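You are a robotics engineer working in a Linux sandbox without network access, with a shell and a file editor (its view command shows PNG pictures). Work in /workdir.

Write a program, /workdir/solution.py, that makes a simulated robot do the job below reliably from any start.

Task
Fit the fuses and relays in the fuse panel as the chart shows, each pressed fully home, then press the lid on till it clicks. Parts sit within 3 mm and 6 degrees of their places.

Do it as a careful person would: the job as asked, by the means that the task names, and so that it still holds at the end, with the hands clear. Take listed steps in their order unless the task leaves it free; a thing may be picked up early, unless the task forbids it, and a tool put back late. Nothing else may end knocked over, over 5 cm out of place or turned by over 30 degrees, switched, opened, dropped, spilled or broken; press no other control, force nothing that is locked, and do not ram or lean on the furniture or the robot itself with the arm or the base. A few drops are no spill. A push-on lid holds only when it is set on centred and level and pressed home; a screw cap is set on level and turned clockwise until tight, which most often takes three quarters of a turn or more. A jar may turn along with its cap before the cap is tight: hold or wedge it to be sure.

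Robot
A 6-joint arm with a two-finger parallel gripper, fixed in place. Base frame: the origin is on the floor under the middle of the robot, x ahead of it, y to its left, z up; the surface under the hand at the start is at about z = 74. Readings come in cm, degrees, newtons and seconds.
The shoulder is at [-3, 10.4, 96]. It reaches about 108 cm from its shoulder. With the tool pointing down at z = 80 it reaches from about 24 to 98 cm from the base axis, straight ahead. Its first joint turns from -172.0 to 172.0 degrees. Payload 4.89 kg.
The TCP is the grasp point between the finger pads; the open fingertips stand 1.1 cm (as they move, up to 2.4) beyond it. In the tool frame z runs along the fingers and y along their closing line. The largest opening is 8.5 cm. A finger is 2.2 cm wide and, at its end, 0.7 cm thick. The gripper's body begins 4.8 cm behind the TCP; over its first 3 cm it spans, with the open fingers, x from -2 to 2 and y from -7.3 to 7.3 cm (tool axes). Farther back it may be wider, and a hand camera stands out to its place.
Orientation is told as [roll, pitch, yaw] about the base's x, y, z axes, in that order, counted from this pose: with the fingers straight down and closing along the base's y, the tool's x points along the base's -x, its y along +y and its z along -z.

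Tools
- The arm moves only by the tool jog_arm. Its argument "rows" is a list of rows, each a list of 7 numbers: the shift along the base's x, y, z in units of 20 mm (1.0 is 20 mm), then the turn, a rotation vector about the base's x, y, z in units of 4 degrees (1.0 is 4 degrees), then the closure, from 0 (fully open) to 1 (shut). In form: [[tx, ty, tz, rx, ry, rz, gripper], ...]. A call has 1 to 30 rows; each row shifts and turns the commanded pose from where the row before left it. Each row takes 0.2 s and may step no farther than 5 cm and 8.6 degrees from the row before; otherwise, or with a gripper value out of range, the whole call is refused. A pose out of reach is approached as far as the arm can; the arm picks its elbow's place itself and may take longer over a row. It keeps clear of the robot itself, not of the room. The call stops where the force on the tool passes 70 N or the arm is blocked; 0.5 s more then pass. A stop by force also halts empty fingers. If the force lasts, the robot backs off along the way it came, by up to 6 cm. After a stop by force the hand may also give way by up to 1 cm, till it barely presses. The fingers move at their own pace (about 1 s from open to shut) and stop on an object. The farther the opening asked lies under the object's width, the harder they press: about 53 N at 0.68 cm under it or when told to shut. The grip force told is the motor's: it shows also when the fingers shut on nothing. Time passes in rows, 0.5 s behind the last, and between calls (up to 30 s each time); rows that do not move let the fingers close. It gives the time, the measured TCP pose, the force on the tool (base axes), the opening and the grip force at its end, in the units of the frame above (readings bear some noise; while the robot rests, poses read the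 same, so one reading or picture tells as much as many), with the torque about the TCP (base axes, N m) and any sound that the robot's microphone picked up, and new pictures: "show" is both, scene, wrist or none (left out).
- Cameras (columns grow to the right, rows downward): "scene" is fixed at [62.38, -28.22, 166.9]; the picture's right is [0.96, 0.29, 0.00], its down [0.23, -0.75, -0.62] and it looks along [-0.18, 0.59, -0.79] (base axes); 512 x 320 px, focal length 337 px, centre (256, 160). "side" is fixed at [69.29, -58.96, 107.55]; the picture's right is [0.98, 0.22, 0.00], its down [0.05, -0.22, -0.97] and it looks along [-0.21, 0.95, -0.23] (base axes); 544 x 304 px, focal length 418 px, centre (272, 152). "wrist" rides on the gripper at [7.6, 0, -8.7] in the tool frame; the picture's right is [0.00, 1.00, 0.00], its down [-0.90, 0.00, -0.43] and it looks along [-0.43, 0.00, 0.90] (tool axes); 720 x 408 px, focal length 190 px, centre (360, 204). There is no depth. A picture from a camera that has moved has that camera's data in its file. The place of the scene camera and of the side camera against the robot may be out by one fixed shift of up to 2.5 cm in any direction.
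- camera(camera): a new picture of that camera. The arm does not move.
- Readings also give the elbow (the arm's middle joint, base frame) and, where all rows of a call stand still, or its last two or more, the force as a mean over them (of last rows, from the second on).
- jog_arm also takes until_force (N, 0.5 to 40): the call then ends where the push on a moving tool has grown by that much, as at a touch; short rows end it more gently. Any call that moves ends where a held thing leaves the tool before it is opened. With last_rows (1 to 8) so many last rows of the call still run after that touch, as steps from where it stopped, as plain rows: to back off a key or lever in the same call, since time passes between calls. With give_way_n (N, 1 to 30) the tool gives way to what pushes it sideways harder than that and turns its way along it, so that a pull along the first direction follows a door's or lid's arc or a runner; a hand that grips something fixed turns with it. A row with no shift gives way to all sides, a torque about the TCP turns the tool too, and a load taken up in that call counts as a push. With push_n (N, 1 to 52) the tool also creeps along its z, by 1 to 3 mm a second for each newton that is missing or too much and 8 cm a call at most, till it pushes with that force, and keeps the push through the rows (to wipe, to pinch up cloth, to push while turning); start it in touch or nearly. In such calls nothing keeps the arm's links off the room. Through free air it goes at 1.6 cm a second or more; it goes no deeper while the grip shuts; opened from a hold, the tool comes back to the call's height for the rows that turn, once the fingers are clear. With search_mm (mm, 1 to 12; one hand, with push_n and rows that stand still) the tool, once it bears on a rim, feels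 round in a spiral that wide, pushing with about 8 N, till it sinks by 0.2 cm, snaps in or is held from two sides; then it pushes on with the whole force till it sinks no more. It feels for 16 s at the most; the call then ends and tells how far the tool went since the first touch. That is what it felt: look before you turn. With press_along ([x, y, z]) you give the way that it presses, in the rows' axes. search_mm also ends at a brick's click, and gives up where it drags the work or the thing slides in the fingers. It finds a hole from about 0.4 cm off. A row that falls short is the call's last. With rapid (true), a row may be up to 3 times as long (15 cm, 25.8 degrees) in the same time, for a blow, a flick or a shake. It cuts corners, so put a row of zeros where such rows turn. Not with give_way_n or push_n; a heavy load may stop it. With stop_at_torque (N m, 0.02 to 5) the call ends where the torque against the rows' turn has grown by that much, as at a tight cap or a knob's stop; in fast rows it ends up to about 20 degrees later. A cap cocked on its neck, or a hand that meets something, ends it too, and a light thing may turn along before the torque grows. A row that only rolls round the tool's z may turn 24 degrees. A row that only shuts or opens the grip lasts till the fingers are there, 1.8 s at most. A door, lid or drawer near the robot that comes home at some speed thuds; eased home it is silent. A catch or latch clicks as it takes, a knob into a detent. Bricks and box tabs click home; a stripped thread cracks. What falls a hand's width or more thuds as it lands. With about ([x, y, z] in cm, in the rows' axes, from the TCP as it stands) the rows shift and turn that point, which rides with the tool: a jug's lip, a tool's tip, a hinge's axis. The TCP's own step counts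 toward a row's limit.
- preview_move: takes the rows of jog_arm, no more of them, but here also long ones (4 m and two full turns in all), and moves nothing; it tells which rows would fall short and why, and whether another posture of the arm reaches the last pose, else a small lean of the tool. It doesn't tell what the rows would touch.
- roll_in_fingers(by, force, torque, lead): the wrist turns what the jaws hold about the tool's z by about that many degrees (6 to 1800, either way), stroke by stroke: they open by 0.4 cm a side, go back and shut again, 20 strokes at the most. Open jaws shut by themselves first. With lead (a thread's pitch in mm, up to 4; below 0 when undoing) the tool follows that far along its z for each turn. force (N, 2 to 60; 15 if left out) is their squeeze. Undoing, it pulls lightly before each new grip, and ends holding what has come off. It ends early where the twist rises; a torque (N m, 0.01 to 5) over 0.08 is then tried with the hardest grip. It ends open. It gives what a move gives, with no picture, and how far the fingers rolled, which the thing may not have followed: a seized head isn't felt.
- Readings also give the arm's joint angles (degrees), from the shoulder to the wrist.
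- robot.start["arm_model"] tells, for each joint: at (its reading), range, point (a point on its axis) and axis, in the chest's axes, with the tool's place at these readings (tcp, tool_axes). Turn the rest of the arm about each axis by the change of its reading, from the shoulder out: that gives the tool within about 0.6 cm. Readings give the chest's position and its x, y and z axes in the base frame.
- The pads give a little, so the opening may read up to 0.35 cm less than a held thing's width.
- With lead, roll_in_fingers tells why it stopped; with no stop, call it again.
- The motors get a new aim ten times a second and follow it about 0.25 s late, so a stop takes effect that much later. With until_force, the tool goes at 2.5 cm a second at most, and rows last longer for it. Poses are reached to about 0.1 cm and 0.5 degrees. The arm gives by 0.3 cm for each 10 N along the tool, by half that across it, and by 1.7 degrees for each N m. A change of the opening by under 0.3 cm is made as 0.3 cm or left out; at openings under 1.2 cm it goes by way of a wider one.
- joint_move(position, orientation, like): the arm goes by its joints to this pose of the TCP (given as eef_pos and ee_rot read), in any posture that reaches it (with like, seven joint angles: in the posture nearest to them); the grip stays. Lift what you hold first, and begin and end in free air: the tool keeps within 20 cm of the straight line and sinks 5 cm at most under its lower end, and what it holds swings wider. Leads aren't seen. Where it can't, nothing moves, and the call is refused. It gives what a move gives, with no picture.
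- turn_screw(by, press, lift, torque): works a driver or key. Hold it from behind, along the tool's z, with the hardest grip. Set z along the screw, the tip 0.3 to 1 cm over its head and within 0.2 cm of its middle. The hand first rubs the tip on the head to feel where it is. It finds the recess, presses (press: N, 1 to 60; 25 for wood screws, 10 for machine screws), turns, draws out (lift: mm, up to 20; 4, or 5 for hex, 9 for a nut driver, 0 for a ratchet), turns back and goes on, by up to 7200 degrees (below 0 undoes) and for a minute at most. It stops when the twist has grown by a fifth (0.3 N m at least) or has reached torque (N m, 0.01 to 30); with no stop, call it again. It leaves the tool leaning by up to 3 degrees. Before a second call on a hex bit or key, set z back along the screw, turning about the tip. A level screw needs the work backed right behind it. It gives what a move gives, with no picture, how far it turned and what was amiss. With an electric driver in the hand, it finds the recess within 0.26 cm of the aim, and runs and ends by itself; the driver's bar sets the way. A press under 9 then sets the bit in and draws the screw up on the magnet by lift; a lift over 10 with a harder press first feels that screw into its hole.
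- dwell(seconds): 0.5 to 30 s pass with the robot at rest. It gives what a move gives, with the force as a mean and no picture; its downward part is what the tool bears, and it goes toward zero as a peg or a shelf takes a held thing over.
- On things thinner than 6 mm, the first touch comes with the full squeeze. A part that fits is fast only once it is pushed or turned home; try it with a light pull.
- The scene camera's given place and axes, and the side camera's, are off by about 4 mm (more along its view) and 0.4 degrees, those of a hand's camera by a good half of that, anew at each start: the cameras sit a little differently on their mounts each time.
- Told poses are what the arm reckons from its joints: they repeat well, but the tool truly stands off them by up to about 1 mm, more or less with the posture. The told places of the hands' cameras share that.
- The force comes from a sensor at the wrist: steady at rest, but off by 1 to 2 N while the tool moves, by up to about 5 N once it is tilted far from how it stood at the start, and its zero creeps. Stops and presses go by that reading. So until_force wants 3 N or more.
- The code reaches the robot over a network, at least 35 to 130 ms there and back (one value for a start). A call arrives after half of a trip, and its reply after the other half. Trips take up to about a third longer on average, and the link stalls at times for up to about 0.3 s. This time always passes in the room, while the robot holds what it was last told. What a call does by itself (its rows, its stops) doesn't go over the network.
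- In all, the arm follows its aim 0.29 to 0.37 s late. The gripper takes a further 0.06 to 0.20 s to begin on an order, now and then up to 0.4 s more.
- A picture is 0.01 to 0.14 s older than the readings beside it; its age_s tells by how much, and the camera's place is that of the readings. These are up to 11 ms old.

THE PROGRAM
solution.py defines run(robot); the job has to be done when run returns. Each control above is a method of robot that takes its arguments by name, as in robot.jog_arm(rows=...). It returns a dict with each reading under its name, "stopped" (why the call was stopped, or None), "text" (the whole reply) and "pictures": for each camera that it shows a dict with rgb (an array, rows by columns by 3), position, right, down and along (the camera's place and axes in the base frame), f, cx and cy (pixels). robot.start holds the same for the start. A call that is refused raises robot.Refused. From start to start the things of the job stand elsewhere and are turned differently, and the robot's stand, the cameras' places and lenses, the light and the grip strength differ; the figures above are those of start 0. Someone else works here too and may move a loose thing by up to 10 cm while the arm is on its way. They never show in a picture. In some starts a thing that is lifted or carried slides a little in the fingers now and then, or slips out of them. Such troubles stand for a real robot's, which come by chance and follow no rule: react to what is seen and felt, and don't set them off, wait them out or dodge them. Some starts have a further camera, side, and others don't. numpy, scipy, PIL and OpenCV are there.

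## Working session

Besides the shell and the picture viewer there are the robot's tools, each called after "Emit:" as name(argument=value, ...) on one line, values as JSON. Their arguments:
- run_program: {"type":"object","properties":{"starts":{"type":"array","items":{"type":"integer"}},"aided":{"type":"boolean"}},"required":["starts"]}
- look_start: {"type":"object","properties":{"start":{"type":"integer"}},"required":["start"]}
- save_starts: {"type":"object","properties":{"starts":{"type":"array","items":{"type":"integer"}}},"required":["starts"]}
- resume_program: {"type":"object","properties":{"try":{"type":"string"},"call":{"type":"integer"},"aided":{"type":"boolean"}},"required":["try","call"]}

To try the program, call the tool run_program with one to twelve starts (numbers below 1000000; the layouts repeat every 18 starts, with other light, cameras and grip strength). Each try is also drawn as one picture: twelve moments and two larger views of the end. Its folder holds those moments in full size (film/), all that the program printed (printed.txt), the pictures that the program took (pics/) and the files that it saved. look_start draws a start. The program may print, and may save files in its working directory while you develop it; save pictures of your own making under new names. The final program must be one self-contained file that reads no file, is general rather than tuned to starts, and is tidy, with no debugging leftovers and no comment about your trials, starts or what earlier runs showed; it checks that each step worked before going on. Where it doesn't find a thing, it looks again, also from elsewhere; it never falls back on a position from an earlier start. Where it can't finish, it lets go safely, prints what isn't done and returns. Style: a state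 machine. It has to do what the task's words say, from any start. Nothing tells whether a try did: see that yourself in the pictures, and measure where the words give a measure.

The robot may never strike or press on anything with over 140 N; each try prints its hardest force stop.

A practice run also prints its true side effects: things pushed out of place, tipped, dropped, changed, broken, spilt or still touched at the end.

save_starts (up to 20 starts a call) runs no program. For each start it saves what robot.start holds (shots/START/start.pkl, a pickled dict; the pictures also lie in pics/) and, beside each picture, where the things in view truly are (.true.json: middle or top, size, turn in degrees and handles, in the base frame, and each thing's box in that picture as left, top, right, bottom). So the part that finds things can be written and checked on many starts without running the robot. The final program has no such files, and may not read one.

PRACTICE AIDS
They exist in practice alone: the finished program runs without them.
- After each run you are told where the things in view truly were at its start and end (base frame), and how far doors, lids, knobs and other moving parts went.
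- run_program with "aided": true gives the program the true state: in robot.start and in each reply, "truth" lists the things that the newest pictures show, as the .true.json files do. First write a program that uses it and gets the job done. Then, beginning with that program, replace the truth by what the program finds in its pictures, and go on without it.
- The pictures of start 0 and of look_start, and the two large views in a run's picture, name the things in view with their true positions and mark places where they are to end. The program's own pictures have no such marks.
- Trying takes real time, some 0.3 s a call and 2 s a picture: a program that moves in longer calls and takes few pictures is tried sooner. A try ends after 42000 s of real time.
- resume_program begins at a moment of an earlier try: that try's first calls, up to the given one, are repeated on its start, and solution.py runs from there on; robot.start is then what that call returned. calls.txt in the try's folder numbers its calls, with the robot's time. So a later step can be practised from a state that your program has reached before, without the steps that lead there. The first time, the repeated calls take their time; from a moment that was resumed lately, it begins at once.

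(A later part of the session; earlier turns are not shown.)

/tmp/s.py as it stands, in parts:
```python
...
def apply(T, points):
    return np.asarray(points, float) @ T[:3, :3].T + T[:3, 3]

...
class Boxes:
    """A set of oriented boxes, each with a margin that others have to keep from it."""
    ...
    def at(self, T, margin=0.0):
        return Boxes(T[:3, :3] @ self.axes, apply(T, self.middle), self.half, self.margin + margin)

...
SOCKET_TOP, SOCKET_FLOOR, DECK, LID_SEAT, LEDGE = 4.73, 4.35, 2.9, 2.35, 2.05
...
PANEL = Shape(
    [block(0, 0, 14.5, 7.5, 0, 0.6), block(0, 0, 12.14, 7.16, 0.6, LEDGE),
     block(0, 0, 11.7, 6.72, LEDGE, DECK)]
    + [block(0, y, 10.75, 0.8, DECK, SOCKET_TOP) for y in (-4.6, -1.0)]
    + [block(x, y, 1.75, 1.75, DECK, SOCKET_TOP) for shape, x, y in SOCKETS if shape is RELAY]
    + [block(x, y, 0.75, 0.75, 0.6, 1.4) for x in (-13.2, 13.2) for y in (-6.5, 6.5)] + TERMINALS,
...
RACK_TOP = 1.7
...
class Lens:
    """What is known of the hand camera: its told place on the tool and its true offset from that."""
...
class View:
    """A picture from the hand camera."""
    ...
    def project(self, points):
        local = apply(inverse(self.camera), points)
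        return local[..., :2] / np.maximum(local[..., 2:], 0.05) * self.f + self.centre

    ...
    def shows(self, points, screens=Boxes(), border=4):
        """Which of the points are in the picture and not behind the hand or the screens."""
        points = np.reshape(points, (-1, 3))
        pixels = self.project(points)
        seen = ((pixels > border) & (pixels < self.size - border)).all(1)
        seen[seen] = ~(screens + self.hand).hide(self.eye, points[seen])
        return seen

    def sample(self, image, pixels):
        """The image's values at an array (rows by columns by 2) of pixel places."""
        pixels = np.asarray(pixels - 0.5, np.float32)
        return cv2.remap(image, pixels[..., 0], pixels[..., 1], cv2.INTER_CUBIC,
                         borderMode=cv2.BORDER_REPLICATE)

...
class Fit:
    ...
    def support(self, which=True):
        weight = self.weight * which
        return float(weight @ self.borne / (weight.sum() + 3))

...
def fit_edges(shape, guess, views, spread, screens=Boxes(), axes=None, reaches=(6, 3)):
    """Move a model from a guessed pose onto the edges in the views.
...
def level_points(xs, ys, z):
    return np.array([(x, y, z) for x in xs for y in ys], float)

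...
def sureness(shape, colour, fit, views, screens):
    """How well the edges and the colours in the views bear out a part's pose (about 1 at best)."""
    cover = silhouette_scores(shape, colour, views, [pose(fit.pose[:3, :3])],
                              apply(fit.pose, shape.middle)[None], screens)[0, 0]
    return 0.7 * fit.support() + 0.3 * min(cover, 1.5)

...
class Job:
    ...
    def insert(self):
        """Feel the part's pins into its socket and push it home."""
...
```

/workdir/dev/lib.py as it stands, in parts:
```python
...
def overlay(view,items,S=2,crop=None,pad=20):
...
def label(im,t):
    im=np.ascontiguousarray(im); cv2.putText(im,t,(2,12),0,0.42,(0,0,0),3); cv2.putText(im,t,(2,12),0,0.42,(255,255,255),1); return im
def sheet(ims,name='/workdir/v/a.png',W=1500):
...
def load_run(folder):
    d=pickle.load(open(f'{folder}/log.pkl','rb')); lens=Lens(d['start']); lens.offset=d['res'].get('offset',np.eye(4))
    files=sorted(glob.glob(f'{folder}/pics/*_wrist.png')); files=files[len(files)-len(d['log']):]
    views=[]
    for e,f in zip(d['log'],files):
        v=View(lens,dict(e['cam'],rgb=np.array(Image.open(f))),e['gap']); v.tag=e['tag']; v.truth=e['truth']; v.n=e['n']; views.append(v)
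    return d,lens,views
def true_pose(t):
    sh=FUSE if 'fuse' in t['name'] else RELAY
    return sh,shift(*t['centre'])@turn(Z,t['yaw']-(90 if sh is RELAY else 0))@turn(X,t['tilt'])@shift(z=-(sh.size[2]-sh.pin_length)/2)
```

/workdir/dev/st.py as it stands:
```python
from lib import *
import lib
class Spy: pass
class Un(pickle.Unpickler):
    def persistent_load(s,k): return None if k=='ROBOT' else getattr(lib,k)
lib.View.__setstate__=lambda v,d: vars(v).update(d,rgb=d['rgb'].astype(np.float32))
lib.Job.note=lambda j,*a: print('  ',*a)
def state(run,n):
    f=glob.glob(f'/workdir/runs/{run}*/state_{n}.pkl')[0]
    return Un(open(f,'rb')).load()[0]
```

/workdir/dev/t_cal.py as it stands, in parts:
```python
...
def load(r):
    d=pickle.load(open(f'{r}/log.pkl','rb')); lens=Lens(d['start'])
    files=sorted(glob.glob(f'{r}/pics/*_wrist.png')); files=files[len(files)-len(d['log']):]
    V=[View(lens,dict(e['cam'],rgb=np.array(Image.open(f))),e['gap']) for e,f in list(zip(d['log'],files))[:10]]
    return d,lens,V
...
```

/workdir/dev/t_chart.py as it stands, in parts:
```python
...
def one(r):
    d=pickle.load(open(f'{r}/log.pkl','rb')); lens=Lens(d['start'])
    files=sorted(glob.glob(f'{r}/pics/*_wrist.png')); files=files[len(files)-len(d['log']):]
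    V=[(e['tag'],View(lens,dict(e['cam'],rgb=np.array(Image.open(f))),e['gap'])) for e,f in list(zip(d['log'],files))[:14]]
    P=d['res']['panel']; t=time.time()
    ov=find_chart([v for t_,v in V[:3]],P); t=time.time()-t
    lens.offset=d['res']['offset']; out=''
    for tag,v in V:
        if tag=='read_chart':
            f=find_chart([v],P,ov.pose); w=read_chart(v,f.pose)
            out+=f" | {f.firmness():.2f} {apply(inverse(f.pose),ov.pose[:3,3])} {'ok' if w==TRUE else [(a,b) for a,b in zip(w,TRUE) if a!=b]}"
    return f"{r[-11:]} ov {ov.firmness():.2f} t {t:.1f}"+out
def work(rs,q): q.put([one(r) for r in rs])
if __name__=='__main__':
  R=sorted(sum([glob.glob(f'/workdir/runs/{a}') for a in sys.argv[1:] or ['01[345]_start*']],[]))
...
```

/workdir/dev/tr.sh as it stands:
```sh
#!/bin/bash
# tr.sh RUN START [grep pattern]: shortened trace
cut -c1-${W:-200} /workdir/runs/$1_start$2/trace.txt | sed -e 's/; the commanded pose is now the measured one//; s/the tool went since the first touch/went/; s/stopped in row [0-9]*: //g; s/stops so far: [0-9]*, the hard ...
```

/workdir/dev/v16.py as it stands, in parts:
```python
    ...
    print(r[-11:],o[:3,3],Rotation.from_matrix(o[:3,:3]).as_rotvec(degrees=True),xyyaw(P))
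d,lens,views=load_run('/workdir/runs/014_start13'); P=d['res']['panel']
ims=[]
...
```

```bash
cd /workdir && python3 dev/sum.py 016; dev/tr.sh 016 28 | head -16;  dev/tr.sh 016 28 | grep -A4 "purple relay\|survey" | cut -c1-150 | head -90
```

```text
016_start19 read_chart:2 survey:1 inspect:41 take:41 lay:7 stand:16 insert:17 confirm:16 !stopped in row 11: the:1 dropped:1 search:1 pressed:1 check_panel:1 find_lid:1 set_lid:1 {'black relay': (1, 4)}
016_start22 read_chart:2 survey:1 inspect:44 take:44 lay:12 stand:19 insert:16 confirm:16 pressed:2 check_panel:1 find_lid:1 set_lid:1 {'red fuse': (1, 4), 'orange fuse': (1, 4)}
016_start24 read_chart:2 survey:2 inspect:54 take:53 lay:15 stand:17 insert:17 confirm:18 pressed:5 !stopped in row 4: the:1 dropped:1 search:2 drag:2 check_panel:2 find_lid:1 set_lid:1 {'red fuse': (1, 4), 'green fuse': (1, 4), 'blue fuse': (5, 3)}
016_start25 read_chart:2 survey:1 inspect:43 take:42 lay:9 stand:16 insert:16 confirm:16 search:1 pressed:1 check_panel:1 find_lid:1 set_lid:1 {}
016_start27 read_chart:2 survey:1 inspect:44 take:44 lay:10 stand:17 insert:17 confirm:17 !stopped in row 15: the:1 dropped:3 search:3 !stopped in row 19: the:1 !stopped in row 12: the:1 check_panel:2 pressed:1 find_lid:1 set_lid:1 {'orange fuse': (1, 5)}
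016_start28 read_chart:2 survey:7 inspect:50 search:9 take:43 lay:8 stand:17 insert:16 confirm:15 !stopped in row 5: the:1 dropped:2 !the place is not free:1 put_back:1 pressed:1 drag:1 !stopped in row 9: the:1 {}
016_start30 read_chart:2 survey:3 inspect:50 take:43 lay:10 stand:16 insert:16 confirm:16 !stopped in row 13: the:1 dropped:1 search:6 drag:1 !no place to look from:2 check_panel:1 find_lid:1 set_lid:1 {'blue fuse': (1, 4), 'black relay': (3, 0)}
016_start32 read_chart:2 survey:7 inspect:77 take:55 drag:7 lay:11 stand:16 insert:14 confirm:13 !stopped in row 3: the:1 dropped:4 search:22 !the fingers lost their hold:1 !the place is not free:1 put_back:1 !no place to look from:4 !stopped in row 18: the:1 !stopped in row 11: the:1 {'red fuse': (6, 4), 'blue fuse': (6, 9), 'green fuse': (3, 2), 'black relay': (13, 0)}
016_start37 read_chart:2 survey:1 inspect:41 take:40 lay:7 stand:16 insert:16 confirm:16 search:1 check_panel:1 find_lid:1 set_lid:1 {}
016_start39 read_chart:2 survey:1 inspect:56 take:54 drag:3 lay:10 stand:19 insert:17 confirm:16 !stopped in row 4: the:1 dropped:3 search:5 !stopped in row 5: the:1 !stopped in row 30: the:1 check_panel:1 find_lid:1 set_lid:1 {'black relay': (6, 7)}
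016_start44 read_chart:2 survey:1 inspect:47 take:47 stand:17 insert:17 confirm:17 lay:8 !stopped in row 26: the:1 dropped:3 search:3 !stopped in row 24: the:1 drag:3 !stopped in row 5: the:1 check_panel:2 pressed:1 find_lid:1 set_lid:1 {'blue fuse': (1, 4), 'green fuse': (4, 3)}
016_start62 overview:2 calibrate:2 read_chart:2 survey:1 inspect:44 take:44 stand:16 insert:16 confirm:16 lay:7 drag:4 !stopped in row 29: the:1 dropped:2 search:1 check_panel:1 find_lid:2 take_lid:2 set_lid:2 !stopped in row 4: the:1 {'green fuse': (6, 3)}
0 pic 0 t 0 overview
 overview 0.82 0.88
 lid 0.9 0.89 [-41.28 7.05 -0. ]
6 pic 3 t 11.3 calibrate
 calibrated 74.05 [0.87, 0.8, 0.76, 0.82, 0.66, 0.84, 0.78]
20 pic 10 t 51.9 read_chart
 chart 0.9 [0.42 0.16 0.02]
22 pic 11 t 69.6 read_chart
 chart 0.89 [0.01 0.01 0. ]
24 pic 12 t 73.2 survey
 lid 0.82 0.81 [-41.32 7.04 0.13]
40 pic 20 t 102.7 choose
40 pic 20 t 102.7 inspect green fuse set 0 mv 0
 refit 1 0.46 0.45 [13.95 2.95 0.93] [0.19 0.98 0. ]
 refit 2 0.45 0.46 [13.88 2.87 1.22] [0.2 0.98 0. ]
44 pic 22 t 140.1 search green fuse set 0 mv 0
24 pic 12 t 73.2 survey
 lid 0.82 0.81 [-41.32 7.04 0.13]
40 pic 20 t 102.7 choose
40 pic 20 t 102.7 inspect green fuse set 0 mv 0
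 refit 1 0.46 0.45 [13.95 2.95 0.93] [0.19 0.98 0. ]
--
886 pic 203 t 2242.2 survey green fuse set 0 mv 3
 lid 0.82 0.82 [-41.39 7.04 0.08]
906 pic 213 t 2277.8 choose
906 pic 213 t 2277.8 survey green fuse set 0 mv 3
 lid 0.86 0.81 [-41.35 7.04 0.09]
 found purple relay 0.41 [-18. 4.]
926 pic 223 t 2315.4 choose
926 pic 223 t 2315.4 inspect purple relay set 0 mv 0
 refit 2 0.4 0.37 [-18.13 4.37 1.39] [-0.97 -0.26 -0. ]
930 pic 225 t 2327.6 search purple relay set 0 mv 0
 search 0.31 [-18.13 4.38 1.39]
936 pic 228 t 2340.5 choose
936 pic 228 t 2340.5 survey purple relay set 1 mv 0
 lid 0.81 0.8 [-41.37 7.04 0.08]
 found purple relay 0.48 [-18. 4.]
956 pic 238 t 2375.2 choose
956 pic 238 t 2375.2 inspect purple relay set 0 mv 0
 refit 2 0.39 0.37 [-18.13 4.38 1.39] [-0.97 -0.26 -0. ]
960 pic 240 t 2389.1 search purple relay set 0 mv 0
 search 0.3 [-18.14 4.38 1.39]
966 pic 243 t 2402.2 choose
966 pic 243 t 2402.2 survey purple relay set 1 mv 0
 lid 0.84 0.84 [-41.36 7.03 0.1 ]
 found purple relay 0.43 [-18. 4.]
986 pic 253 t 2438.1 choose
986 pic 253 t 2438.1 inspect purple relay set 0 mv 0
 refit 2 0.39 0.33 [-18.13 4.36 1.39] [-0.97 -0.25 -0. ]
990 pic 255 t 2452.8 search purple relay set 0 mv 0
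 search 0.31 [-18.13 4.37 1.39]
996 pic 258 t 2465.9 choose
996 pic 258 t 2465.9 survey purple relay set 1 mv 0
 lid 0.83 0.75 [-41.36 7.05 0.09]
 found purple relay 0.42 [-18. 4.]
1016 pic 268 t 2500.8 choose
1016 pic 268 t 2500.8 inspect purple relay set 0 mv 0
 refit 2 0.4 0.35 [-18.14 4.39 1.39] [-0.97 -0.25 -0. ]
1020 pic 270 t 2514.4 search purple relay set 0 mv 0
 search 0.3 [-18.12 4.37 1.39]
1026 pic 273 t 2527.5 choose
1026 pic 273 t 2527.5 survey purple relay set 1 mv 0
1026 pic 273 t 2527.5 finish purple relay set 1 mv 0
```

```bash
cd /workdir && dev/tr.sh 016 32 | head -22;  dev/tr.sh 016 32 | grep -A4 "purple relay\|black relay\|survey" | cut -c1-150 | head -100
```

```text
0 pic 0 t 0 overview
 overview 0.65 0.66
 lid 0.73 0.7 [-25.94 25.32 -0.05]
6 pic 3 t 11.1 calibrate
 calibrated 73.99 [0.79, 0.69, 0.66, 0.69, 0.75, 0.72, 0.72]
20 pic 10 t 51.6 read_chart
 chart 0.87 [-0.32 -0.07 0.17]
22 pic 11 t 69.4 read_chart
 chart 0.86 [-0.02 0.02 0.05]
24 pic 12 t 73.1 survey
 lid 0.79 0.74 [-25.84 25.26 0.02]
 found green fuse 0.58 [-6. 12.]
40 pic 20 t 103.0 choose
40 pic 20 t 103.0 inspect blue fuse set 0 mv 0
 refit 1 0.72 0.73 [14.43 4.67 1. ] [-0.51 0.86 -0. ]
42 pic 21 t 135.3 take blue fuse set 0 mv 0
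42 pic 21 t 135.3 choose
42 pic 21 t 135.3 inspect blue fuse set 1 mv 0
 refit 2 0.56 0.38 [14.39 4.6 1.12] [-0.5 0.87 -0. ]
46 pic 23 t 149.6 take blue fuse set 1 mv 0
46 pic 23 t 149.6 drag blue fuse set 2 mv 0
 drag [-1.04 -3.86 0. ] 0.0
24 pic 12 t 73.1 survey
 lid 0.79 0.74 [-25.84 25.26 0.02]
 found green fuse 0.58 [-6. 12.]
40 pic 20 t 103.0 choose
40 pic 20 t 103.0 inspect blue fuse set 0 mv 0
--
495 pic 130 t 1266.8 inspect black relay set 0 mv 0
 refit 2 0.44 0.29 [-12.69 -21.43 1.41] [-0.79 0.62 -0. ]
499 pic 132 t 1274.7 search black relay set 0 mv 0
 search 0.52 [-12.66 -21.41 1.41]
505 pic 135 t 1288.2 choose
505 pic 135 t 1288.2 inspect black relay set 1 mv 0
 refit 2 0.47 0.37 [-12.66 -21.42 1.41] [-0.79 0.62 -0. ]
509 pic 137 t 1301.7 search black relay set 1 mv 0
 search 0.53 [-16.27 -44.79 1.42]
515 pic 140 t 1315.1 choose
515 pic 140 t 1315.1 inspect black relay set 2 mv 0
 blocked: no place to look from 
515 pic 140 t 1315.1 recover black relay set 2 mv 0
516 pic 140 t 1329.9 choose
516 pic 140 t 1329.9 inspect red fuse set 0 mv 0
 refit 1 0.91 0.9 [28.13 12.75 0.43] [-0.2 0.98 -0. ]
518 pic 141 t 1334.8 take red fuse set 0 mv 0
--
772 pic 206 t 1963.8 survey brown relay set 0 mv 3
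 lid 0.78 0.77 [-25.84 25.29 -0.02]
 found blue fuse 0.6 [11. -14.]
 found black relay 0.51 [-13. -21.]
 found green fuse 0.62 [-6. 12.]
792 pic 216 t 1999.2 choose
792 pic 216 t 1999.2 inspect green fuse set 0 mv 0
 refit 1 0.57 0.57 [-5.63 11.76 0.44] [0.99 -0.12 -0. ]
--
836 pic 229 t 2127.5 inspect black relay set 0 mv 0
 refit 2 0.47 0.31 [-12.67 -21.41 1.41] [-0.79 0.61 -0. ]
840 pic 231 t 2135.7 search black relay set 0 mv 0
 search 0.44 [-8.25 -8.47 2.51]
 search 0.26 [-13. -22.07 1.41]
 search 0.14 [-15.54 -3.64 2.45]
 search 0.14 [-16.76 -38.25 2.47]
--
846 pic 234 t 2148.6 survey black relay set 1 mv 0
 lid 0.77 0.73 [-25.84 25.28 0. ]
 found black relay 0.69 [-26. -43.]
 found green fuse 0.58 [-6. 12.]
866 pic 244 t 2186.6 choose
866 pic 244 t 2186.6 inspect green fuse set 0 mv 0
 refit 1 0.56 0.56 [-5.64 11.75 0.44] [0.99 -0.12 -0. ]
--
876 pic 249 t 2220.4 inspect black relay set 0 mv 0
 call 880 out of reach, approached as far as the arm can: row 3 (row 3: the arm would meet the robot's body; short by 4.2 cm and 2.0 degrees) [1.9 -0.
 call 883 out of reach, approached as far as the arm can: row 8 (row 8: the arm would meet the robot's body; short by 1.2 cm and 8.0 degrees) [2.4 -0.
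 call 884 out of reach, approached as far as the arm can: row 3 (row 3: the arm would meet the robot's body; short by 1.2 cm and 7.0 degrees) [2.7 -0.
 call 885 out of reach, approached as far as the arm can: row 3 (row 3: the arm would meet the robot's body; short by 1.3 cm and 7.0 degrees) [2.4 -0.
--
886 pic 249 t 2245.2 recover black relay set 0 mv 0
 call 887 out of reach, approached as far as the arm can: row 3 (row 3: the arm would meet the robot's body; short by 0.6 cm and 0.0 degrees) [2. 0.2 
887 pic 249 t 2246.4 choose
887 pic 249 t 2246.4 inspect black relay set 1 mv 0
 call 890 out of reach, approached as far as the arm can: row 3 (row 3: the arm would meet the robot's body; short by 1.3 cm and 8.0 degrees) [1.9 0.2
 call 893 out of reach, approached as far as the arm can: row 3 (row 3: the arm would meet the robot's body; short by 1.2 cm and 7.0 degrees) [1.8 0.3
 call 894 out of reach, approached as far as the arm can: row 3 (row 3: the arm would meet the robot's body; short by 1.2 cm and 7.0 degrees) [2. 0.3 
 call 895 out of reach, approached as far as the arm can: row 3 (row 3: the arm would meet the robot's body; short by 1.3 cm and 7.0 degrees) [2.1 0.1
--
896 pic 249 t 2259.9 recover black relay set 1 mv 0
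 call 897 out of reach, approached as far as the arm can: row 1 (row 1: the arm would meet the robot's body; short by 1.0 cm and 0.0 degrees) [2.1 0.3
897 pic 249 t 2260.8 choose
897 pic 249 t 2260.8 inspect black relay set 2 mv 0
 call 898 out of reach, approached as far as the arm can: row 3 (row 3: the arm would meet the robot's body; short by 1.2 cm and 7.0 degrees) [1.9 0. 
 call 899 out of reach, approached as far as the arm can: row 3 (row 3: the arm would meet the robot's body; short by 1.2 cm and 7.0 degrees) [2. 0.3 
 call 900 out of reach, approached as far as the arm can: row 3 (row 3: the arm would meet the robot's body; short by 1.2 cm and 7.0 degrees) [1.7 0.2
 call 903 out of reach, approached as far as the arm can: row 3 (row 3: the arm would meet the robot's body; short by 1.3 cm and 7.0 degrees) [2. 0.3 
--
906 pic 249 t 2272.0 recover black relay set 2 mv 0
 call 907 out of reach, approached as far as the arm can: row 1 (row 1: the arm would meet the robot's body; short by 1.0 cm and 0.0 degrees) [1.8 0. 
907 pic 249 t 2272.9 choose
907 pic 249 t 2272.9 inspect blue fuse set 3 mv 3
 refit 2 0.63 0.65 [10.89 -13.8 0.45] [-0.71 -0.7 0. ]
--
1109 pic 298 t 2805.4 survey red fuse set 6 mv 4
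 lid 0.8 0.76 [-25.85 25.28 0. ]
 found black relay 0.42 [-2. 8.]
 found purple relay 0.35 [-17. -1.]
 found green fuse 0.62 [-6. 12.]
1129 pic 308 t 2841.3 choose
1129 pic 308 t 2841.3 inspect black relay set 0 mv 0
 refit 2 0.27 0.24 [-1.23 7.97 1.6 ] [0.08 1. -0. ]
1133 pic 310 t 2866.9 search black relay set 0 mv 0
 search 0.49 [-12.32 19.22 2.67]
1139 pic 313 t 2880.2 choose
1139 pic 313 t 2880.2 inspect black relay set 1 mv 0
 refit 2 0.51 0.69 [-12.02 20.46 1.96] [-0.89 -0.42 0.21]
1143 pic 315 t 2892.4 take black relay set 1 mv 0
1143 pic 315 t 2892.4 drag black relay set 2 mv 0
1143 pic 315 t 2892.4 choose
1143 pic 315 t 2892.4 inspect green fuse set 0 mv 0
 refit 1 0.59 0.6 [-5.61 11.76 0.44] [0.99 -0.13 -0. ]
1145 pic 316 t 2904.7 take green fuse set 0 mv 0
--
1163 pic 320 t 2947.5 inspect purple relay set 0 mv 0
```

```bash
cd /workdir/dev && cat > /tmp/t.py <<'E'
import sys; sys.path.insert(0,'/workdir/dev')
from st import *
ims=[]
for run,pics in (('016_start28',(224,225)),('016_start32',(131,132,14,15,19,20))):
    d,lens,V=load_run('/workdir/runs/'+run)
    for p in pics:
        v=V[p-1]; ims.append(label(overlay(v,[],S=1),f'{run} {p}'))
sheet(ims)
E
OMP_NUM_THREADS=1 python3 /tmp/t.py
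```

```text
(no output)
```

View /workdir/v/a.png

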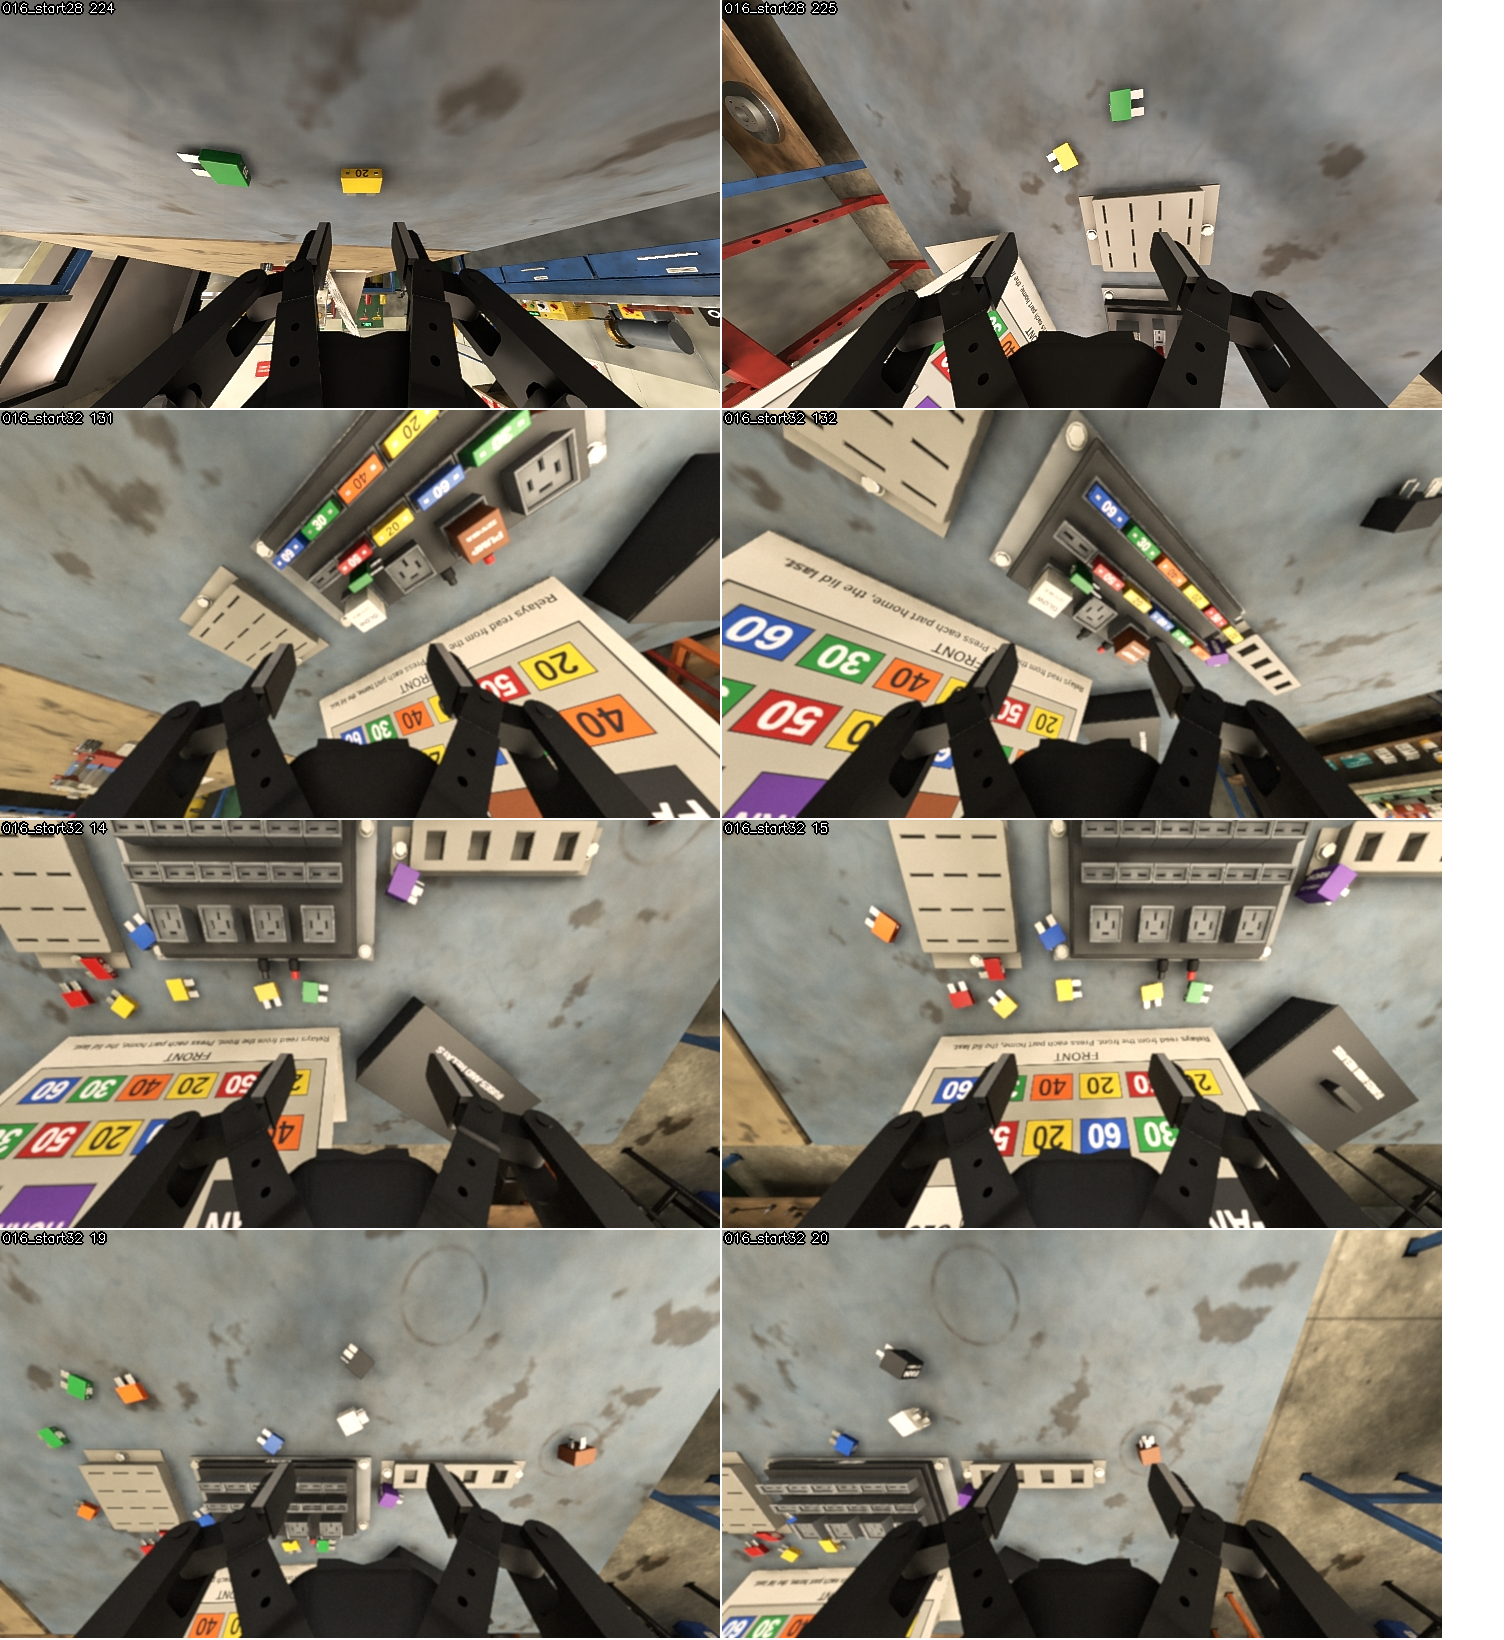

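```bash
cd /workdir; for r in 016_start28 016_start32 016_start30 016_start24; do ls runs/$r/pics/*_wrist.png | wc -l; ls runs/$r/pics | sed -n '1,4p;$p' | tr '\n' ' '; done; cat runs/016_start32/pics/$(ls runs/016_start32/pics | grep json | sed -n 20p) | head -c 600; df -h /workdir | tail -1
```

```text
274
000_scene.json 000_scene.png 000_side.json 000_side.png 999_wrist.png 367
000_scene.json 000_scene.png 000_side.json 000_side.png 993_wrist.png 237
000_scene.json 000_scene.png 000_side.json 000_side.png 996_wrist.png 243
000_scene.json 000_scene.png 000_side.json 000_side.png 999_wrist.png {"position": [72.55, -17.23, 101.62], "right": [-0.7069, 0.7074, 0.0003], "down": [0.6627, 0.662, 0.3502], "along": [0.2474, 0.2477, -0.9367], "f": 190.2, "cx": 360.0, "cy": 204.0, "age_s": 0.035}/dev/vda        252G   12G   70G  14% /
```

```bash
cd /workdir/dev && sed -i "s#sorted(glob.glob(f'{folder}/pics/\*_wrist.png'))#sorted(glob.glob(f'{folder}/pics/*_wrist.png'),key=lambda f:int(os.path.basename(f).split('_')[0]))#" lib.py && sed -i "s#sorted(glob.glob(f'{r}/pics/\*_wrist.png'))#sorted(glob.glob(f'{r}/pics/*_wrist.png'),key=lambda f:int(os.path.basename(f).split('_')[0]))#" t_*.py; cat > /tmp/t.py <<'E'
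import sys; sys.path.insert(0,'/workdir/dev')
from st import *
ims=[]
for run,pics,name in (('016_start28',(224,225,14,13),'purple relay'),('016_start32',(131,132,19,20),'black relay'),('016_start32',(14,15,321,322),'purple relay'),('016_start32',(217,218,14,15),'green fuse')):
    d,lens,V=load_run('/workdir/runs/'+run)
    for p in pics:
        v=V[p-1]; 
        ts=[t for t in v.truth if t['name']==name]
        if name=='green fuse': ts=[t for t in ts if abs(t['centre'][0]-67.6)<1 and abs(t['centre'][1]-34.7)<1]
        if not ts: continue
        sh,T=true_pose(ts[0]); c=apply(T,sh.middle)
        px=v.project(c).astype(int); rgb=v.rgb[px[1]-1:px[1]+2,px[0]-1:px[0]+2].mean((0,1)); hsv=cv2.cvtColor(np.float32([[rgb/255]]),cv2.COLOR_RGB2HSV)[0,0]
        fit=fit_edges(sh,T,[v],(0.1,0.1,0.1,1,1,1),reaches=(3,))
        print(run,name,p,rgb,hsv,'support',round(fit.support(),2),'sure',round(sureness(sh,name.split()[0],fit,[v],Boxes()),2))
        ims.append(label(overlay(v,[(sh,fit.pose,(0,255,255))],S=4,crop=c,pad=45),f'{run} {p}'))
sheet(ims)
E
OMP_NUM_THREADS=1 python3 /tmp/t.py
```

```text
016_start28 purple relay 224 [154.56  98.44 166.89] [289.19   0.41   0.65] support 0.28 sure -0.07
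016_start28 purple relay 225 [161.67 136.56 158.89] [306.64   0.16   0.63] support 0.2 sure -0.17
016_start28 purple relay 14 [150.56 119.56 151.78] [297.72   0.21   0.6 ] support 0.34 sure -0.08
016_start28 purple relay 13 [162.56  99.33 180.  ] [287.02   0.45   0.71] support 0.3 sure 0.05
016_start32 black relay 131 [100.22  91.    78.22] [34.85  0.22  0.39] support 0.72 sure 0.66
016_start32 black relay 132 [135.   124.44 106.56] [37.73  0.21  0.53] support 0.66 sure 0.28
016_start32 black relay 19 [102.11  94.33  81.56] [37.3  0.2  0.4] support 0.64 sure 0.51
016_start32 black relay 20 [95.22 87.67 75.33] [37.21  0.21  0.37] support 0.72 sure 0.71
016_start32 purple relay 14 [180.89 121.56 188.33] [293.31   0.35   0.74] support 0.21 sure -0.19
016_start32 purple relay 15 [209.22 145.   215.44] [294.7    0.33   0.84] support 0.22 sure -0.14
016_start32 purple relay 321 [143.33  90.44 161.89] [284.42   0.44   0.63] support 0.17 sure 0.2
016_start32 purple relay 322 [186.11 130.67 191.56] [294.64   0.32   0.75] support 0.18 sure -0.21
016_start32 green fuse 217 [157.44 219.44 135.22] [104.17   0.38   0.86] support 0.8 sure 0.56
016_start32 green fuse 218 [188.22 235.78 160.56] [97.93  0.32  0.92] support 0.7 sure 0.31
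016_start32 green fuse 14 [156.67 215.78 136.22] [104.58   0.37   0.85] support 0.75 sure 0.41
016_start32 green fuse 15 [198.   242.78 169.44] [96.64  0.3   0.95] support 0.71 sure 0.32
```

View /workdir/v/a.png

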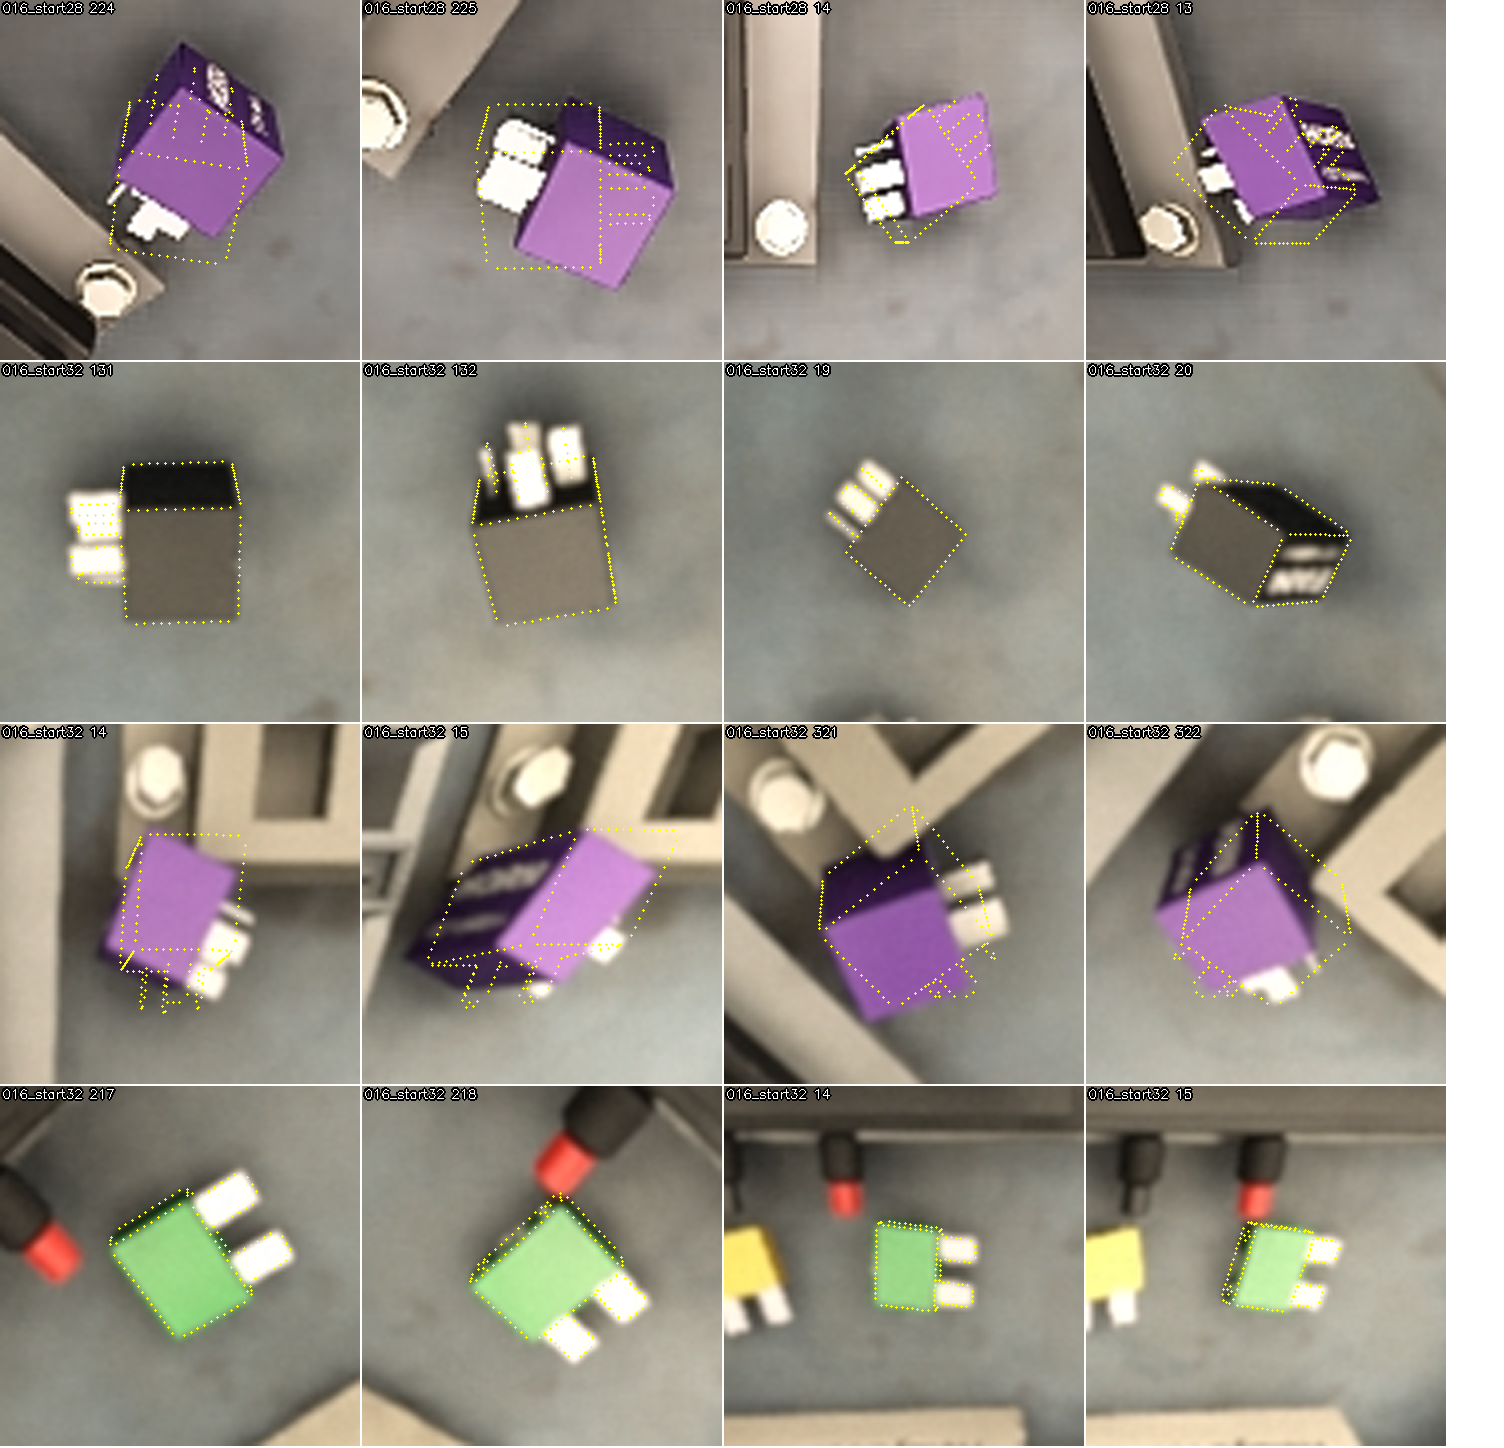

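```bash
cd /workdir/dev && cat > g_col.py <<'E'
from lib import *
import multiprocessing as mp
cv2.setNumThreads(1)
def med(v,P,scr=Boxes()):
    s=v.shows(P,scr)
    return np.median(v.sample(v.rgb,v.project(P[s])[None])[0],0) if s.mean()>.5 else None
def one(r):
    d=pickle.load(open(f'{r}/log.pkl','rb')); lens=Lens(d['start']); lens.offset=d['res']['offset']; P=d['res']['panel']; C=d['res']['chart']
    files=sorted(glob.glob(f'{r}/pics/*_wrist.png'),key=lambda f:int(os.path.basename(f).split('_')[0])); files=files[len(files)-len(d['log']):]
    out=dict(run=r[-11:],paper=[],deck=[],rack=[],parts=[])
    for k,(e,f) in enumerate(zip(d['log'],files)):
        if not(k<21 or e['tag']=='inspect' and k%3==0): continue
        v=View(lens,dict(e['cam'],rgb=np.array(Image.open(f))),e['gap'])
        if e['tag']=='read_chart': out['paper'].append(med(v,apply(C,level_points(np.arange(-15, 16, 6), (11.3, 17), 0))))
        if e['tag']=='calibrate':
            out['deck'].append(med(v,apply(P,level_points(np.arange(-10,11,1),(1.0,6.0),DECK)),PANEL.solid.at(P)[3:]))
            out['rack'].append(med(v,apply(P,level_points((21,23,25,27,29),(-3.4,0,3.4),RACK_TOP))))
        if e['tag'] in('survey','inspect'):
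            for t in e['truth'] or []:
                if t['name'].endswith(('fuse','relay')) and abs(t['centre'][2]-(74.4 if 'fuse' in t['name'] else 75.4))<0.05:
                    c=np.array(t['centre'])+Z*(0.45 if 'fuse' in t['name'] else 1.4)
                    if np.linalg.norm(c-v.eye)<34 and v.shows(c+level_points((-1,1),(-1,1),0),PANEL.solid.at(P)).all():
                        out['parts'].append((t['name'],v.sample(v.rgb,v.project(c[None])[None])[0,0],np.median(v.rgb[:220].reshape(-1,3)[::37],0)))
    return out
def work(rs,q): q.put([one(r) for r in rs])
if __name__=='__main__' or 1:
  R=[r for r in sorted(glob.glob('/workdir/runs/01[3456]_start*')) if not r.endswith(('014_start13','014_start11','015_start44'))]
  q=mp.Queue(); ps=[mp.Process(target=work,args=(R[k::2],q)) for k in (0,1)]; [p.start() for p in ps]
  D=sorted(q.get()+q.get(),key=lambda o:o['run']); pickle.dump(D,open('col.pkl','wb'))
  for o in D:
    f=lambda L:(lambda m:np.r_[m[0]/m[1],m[2]/m[1],m[1]])(np.median([x for x in L if x is not None] or [np.ones(3)],0))
    print(o['run'],'paper',f(o['paper']),'deck',f(o['deck']),'rack',f(o['rack']),'black',f([p[1] for p in o['parts'] if p[0]=='black relay']),'table',f([p[2] for p in o['parts']]))
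E
OMP_NUM_THREADS=1 timeout 550 python3 g_col.py | sed 's/  */ /g'
```

```text
/013_start0 paper [ 1.01 0.95 207.58] deck [ 1. 0.93 111.86] rack [ 1.02 0.92 204.98] black [ 1.02 0.96 136.73] table [ 0.94 0.98 178. ]
/013_start1 paper [ 1.01 0.93 194.04] deck [ 1.04 0.92 90.74] rack [ 1.03 0.88 184.74] black [ 1.02 0.89 97.66] table [ 0.95 0.97 146. ]
/013_start2 paper [ 0.98 0.92 200.52] deck [ 0.99 0.9 107.1 ] rack [ 1. 0.87 184.88] black [ 0.99 0.89 113.54] table [ 0.91 0.92 149. ]
/013_start3 paper [ 0.98 0.96 221.75] deck [ 0.95 0.97 91.33] rack [ 0.98 0.94 187.74] black [ 0.95 0.99 106.85] table [ 0.88 1.03 146. ]
/013_start5 paper [ 1.04 0.9 241.46] deck [ 1.11 0.86 79.92] rack [ 1.09 0.84 181.13] black [ 1.1 0.86 102.19] table [ 1.02 0.94 139. ]
/013_start8 paper [ 1.02 0.94 215.14] deck [ 1.02 0.94 102.02] rack [ 1.03 0.9 175.88] black [ 1.03 0.95 115.23] table [ 0.94 1.01 141. ]
/014_start4 paper [ 0.99 0.94 209.25] deck [ 0.98 0.93 82.5 ] rack [ 1. 0.89 163.93] black [ 0.99 0.93 99.9 ] table [ 0.92 0.99 132.5 ]
/014_start6 paper [ 1.03 0.92 213.67] deck [ 1.09 0.9 70.51] rack [ 1.1 0.85 151.44] black [ 1.08 0.91 74.83] table [ 0.99 0.97 114. ]
/014_start7 paper [ 1.01 0.97 223.62] deck [ 1.02 0.97 74.43] rack [ 1.04 0.91 156.27] black [ 1.02 1. 82.51] table [ 0.95 1.03 116. ]
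/014_start9 paper [ 0.99 0.92 209.47] deck [ 0.97 0.92 98.1 ] rack [ 0.99 0.87 169.61] black [ 0.96 0.92 86.53] table [ 0.89 0.97 132. ]
014_start10 paper [ 1.02 0.93 188.01] deck [ 1.01 0.91 73.61] rack [ 1.02 0.88 162.22] black [ 1.01 0.93 81.65] table [ 0.94 0.95 120. ]
014_start12 paper [ 0.98 0.96 221.53] deck [ 0.97 0.97 64.7 ] rack [ 0.99 0.92 176.81] black [ 0.96 0.99 74.81] table [ 0.9 1.05 131. ]
014_start14 paper [ 1.02 0.94 226.53] deck [ 1. 0.93 103.19] rack [ 1.02 0.91 210.32] black [ 0.99 0.96 130.12] table [ 0.93 0.99 178. ]
014_start15 paper [ 0.99 0.97 218.37] deck [ 0.96 1.01 69.73] rack [ 0.99 0.93 166.01] black [ 0.96 1.03 93.9 ] table [ 0.9 1.07 121. ]
014_start18 paper [ 1.01 0.89 231.05] deck [ 1.03 0.91 95.4 ] rack [ 1.04 0.86 197.7 ] black [ 1.04 0.92 103.88] table [ 0.94 0.95 145.5 ]
014_start26 paper [ 1. 0.95 218.91] deck [ 1.03 0.94 83.53] rack [ 1.02 0.91 181.48] black [ 1.02 0.94 82.55] table [ 0.94 0.98 145. ]
015_start13 paper [ 1. 0.97 226.86] deck [ 0.99 0.95 95.18] rack [ 1.01 0.92 207.92] black [ 0.98 0.96 123.47] table [ 0.92 1.02 162. ]
015_start16 paper [ 1. 0.94 229.67] deck [ 0.97 0.96 80.82] rack [ 1.01 0.91 172.39] black [ 0.98 0.97 103.92] table [ 0.91 1.01 134. ]
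015_start17 paper [ 1.02 0.92 243.06] deck [ 1.06 0.91 94.4 ] rack [ 1.06 0.86 185.84] black [ 1.06 0.91 110.15] table [ 0.98 0.96 141. ]
015_start19 paper [ 1.02 0.96 230.64] deck [ 1.04 0.9 71.17] rack [ 1.05 0.85 167.87] black [ 1.04 0.9 86.83] table [ 0.94 0.97 123. ]
015_start20 paper [ 1.02 0.98 195.55] deck [ 1.01 0.99 93.19] rack [ 1.01 0.94 169.99] black [ 0.99 0.99 100.09] table [ 0.93 1.04 138. ]
015_start21 paper [ 1.02 0.93 221.76] deck [ 1.02 0.94 104.58] rack [ 1.03 0.89 192.78] black [ 1.03 0.94 93.63] table [ 0.93 1.01 133. ]
015_start23 paper [ 1.01 0.94 239.18] deck [ 1.01 0.92 86.61] rack [ 1.03 0.89 198.21] black [ 1.01 0.94 114.01] table [ 0.93 0.99 149. ]
015_start26 paper [ 1. 0.96 214.95] deck [ 1.03 0.94 80.01] rack [ 1.03 0.91 178.56] black [ 1.02 0.94 83.88] table [ 0.95 1. 145. ]
015_start29 paper [ 1. 0.91 227.03] deck [ 1.02 0.89 93.76] rack [ 1.02 0.84 188.65] black [ 1.03 0.91 100.75] table [ 0.93 0.97 147. ]
015_start31 paper [ 1.05 0.93 218.91] deck [ 1.08 0.92 78.1 ] rack [ 1.08 0.87 161.35] black [ 1.05 0.94 89.16] table [ 0.99 0.98 120. ]
015_start36 paper [ 0.96 1. 247. ] deck [ 0.96 1.01 78.19] rack [ 0.98 0.95 166.14] black [ 0.96 1.03 100.33] table [ 0.87 1.06 123. ]
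016_start19 paper [ 1.01 0.95 224.4 ] deck [ 1.03 0.9 69.69] rack [ 1.05 0.85 168.88] black [ 1.04 0.92 75.75] table [ 0.94 0.97 121. ]
016_start22 paper [ 0.99 0.98 232.4 ] deck [ 0.96 0.98 102.64] rack [ 1. 0.94 206.46] black [ 0.98 0.99 116.26] table [ 0.9 1.03 173.5 ]
016_start24 paper [ 1.03 0.93 218.28] deck [ 1.03 0.95 84.93] rack [ 1.04 0.89 179.88] black [ 1.02 0.95 87.83] table [ 0.93 1.01 137. ]
016_start25 paper [ 1. 0.92 219.5 ] deck [ 1. 0.88 97.54] rack [ 1.01 0.86 202.17] black [ 1. 0.91 110.07] table [ 0.93 0.95 149. ]
016_start27 paper [ 1.05 0.92 214.13] deck [ 1.07 0.9 88.86] rack [ 1.08 0.87 177.16] black [ 1.06 0.92 78.63] table [ 0.99 0.96 132. ]
016_start28 paper [ 1.07 0.89 202.25] deck [ 1.14 0.87 89.86] rack [ 1.12 0.84 177.54] black [ 1.13 0.89 105.45] table [ 1.03 0.95 134. ]
016_start30 paper [ 1.02 0.94 236.41] deck [ 1.06 0.92 77.45] rack [ 1.05 0.89 194.4 ] black [ 1.06 0.92 108.22] table [ 0.97 0.97 148. ]
016_start32 paper [ 1.09 0.85 206.88] deck [ 1.09 0.86 95.57] rack [ 1.1 0.82 188.9 ] black [ 1.07 0.86 97.41] table [ 0.99 0.91 142. ]
016_start37 paper [ 1. 0.95 228.08] deck [ 1.01 0.91 88.61] rack [ 1.03 0.86 185.24] black [ 1.01 0.92 85.49] table [ 0.93 0.97 135. ]
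016_start39 paper [ 0.98 0.96 196.63] deck [ 0.97 0.97 90.03] rack [ 0.99 0.94 178.52] black [ 0.98 0.99 83.47] table [ 0.9 1.04 142. ]
016_start44 paper [ 1.1 0.9 212.37] deck [ 1.09 0.91 105.7 ] rack [ 1.1 0.87 189.64] black [ 1.07 0.91 86.49] table [ 1. 0.97 150. ]
016_start62 paper [ 0.97 1.02 208.85] deck [ 0.95 1.08 80.33] rack [ 0.98 1. 171.33] black [ 0.97 1.1 93.63] table [ 0.88 1.16 121. ]
```

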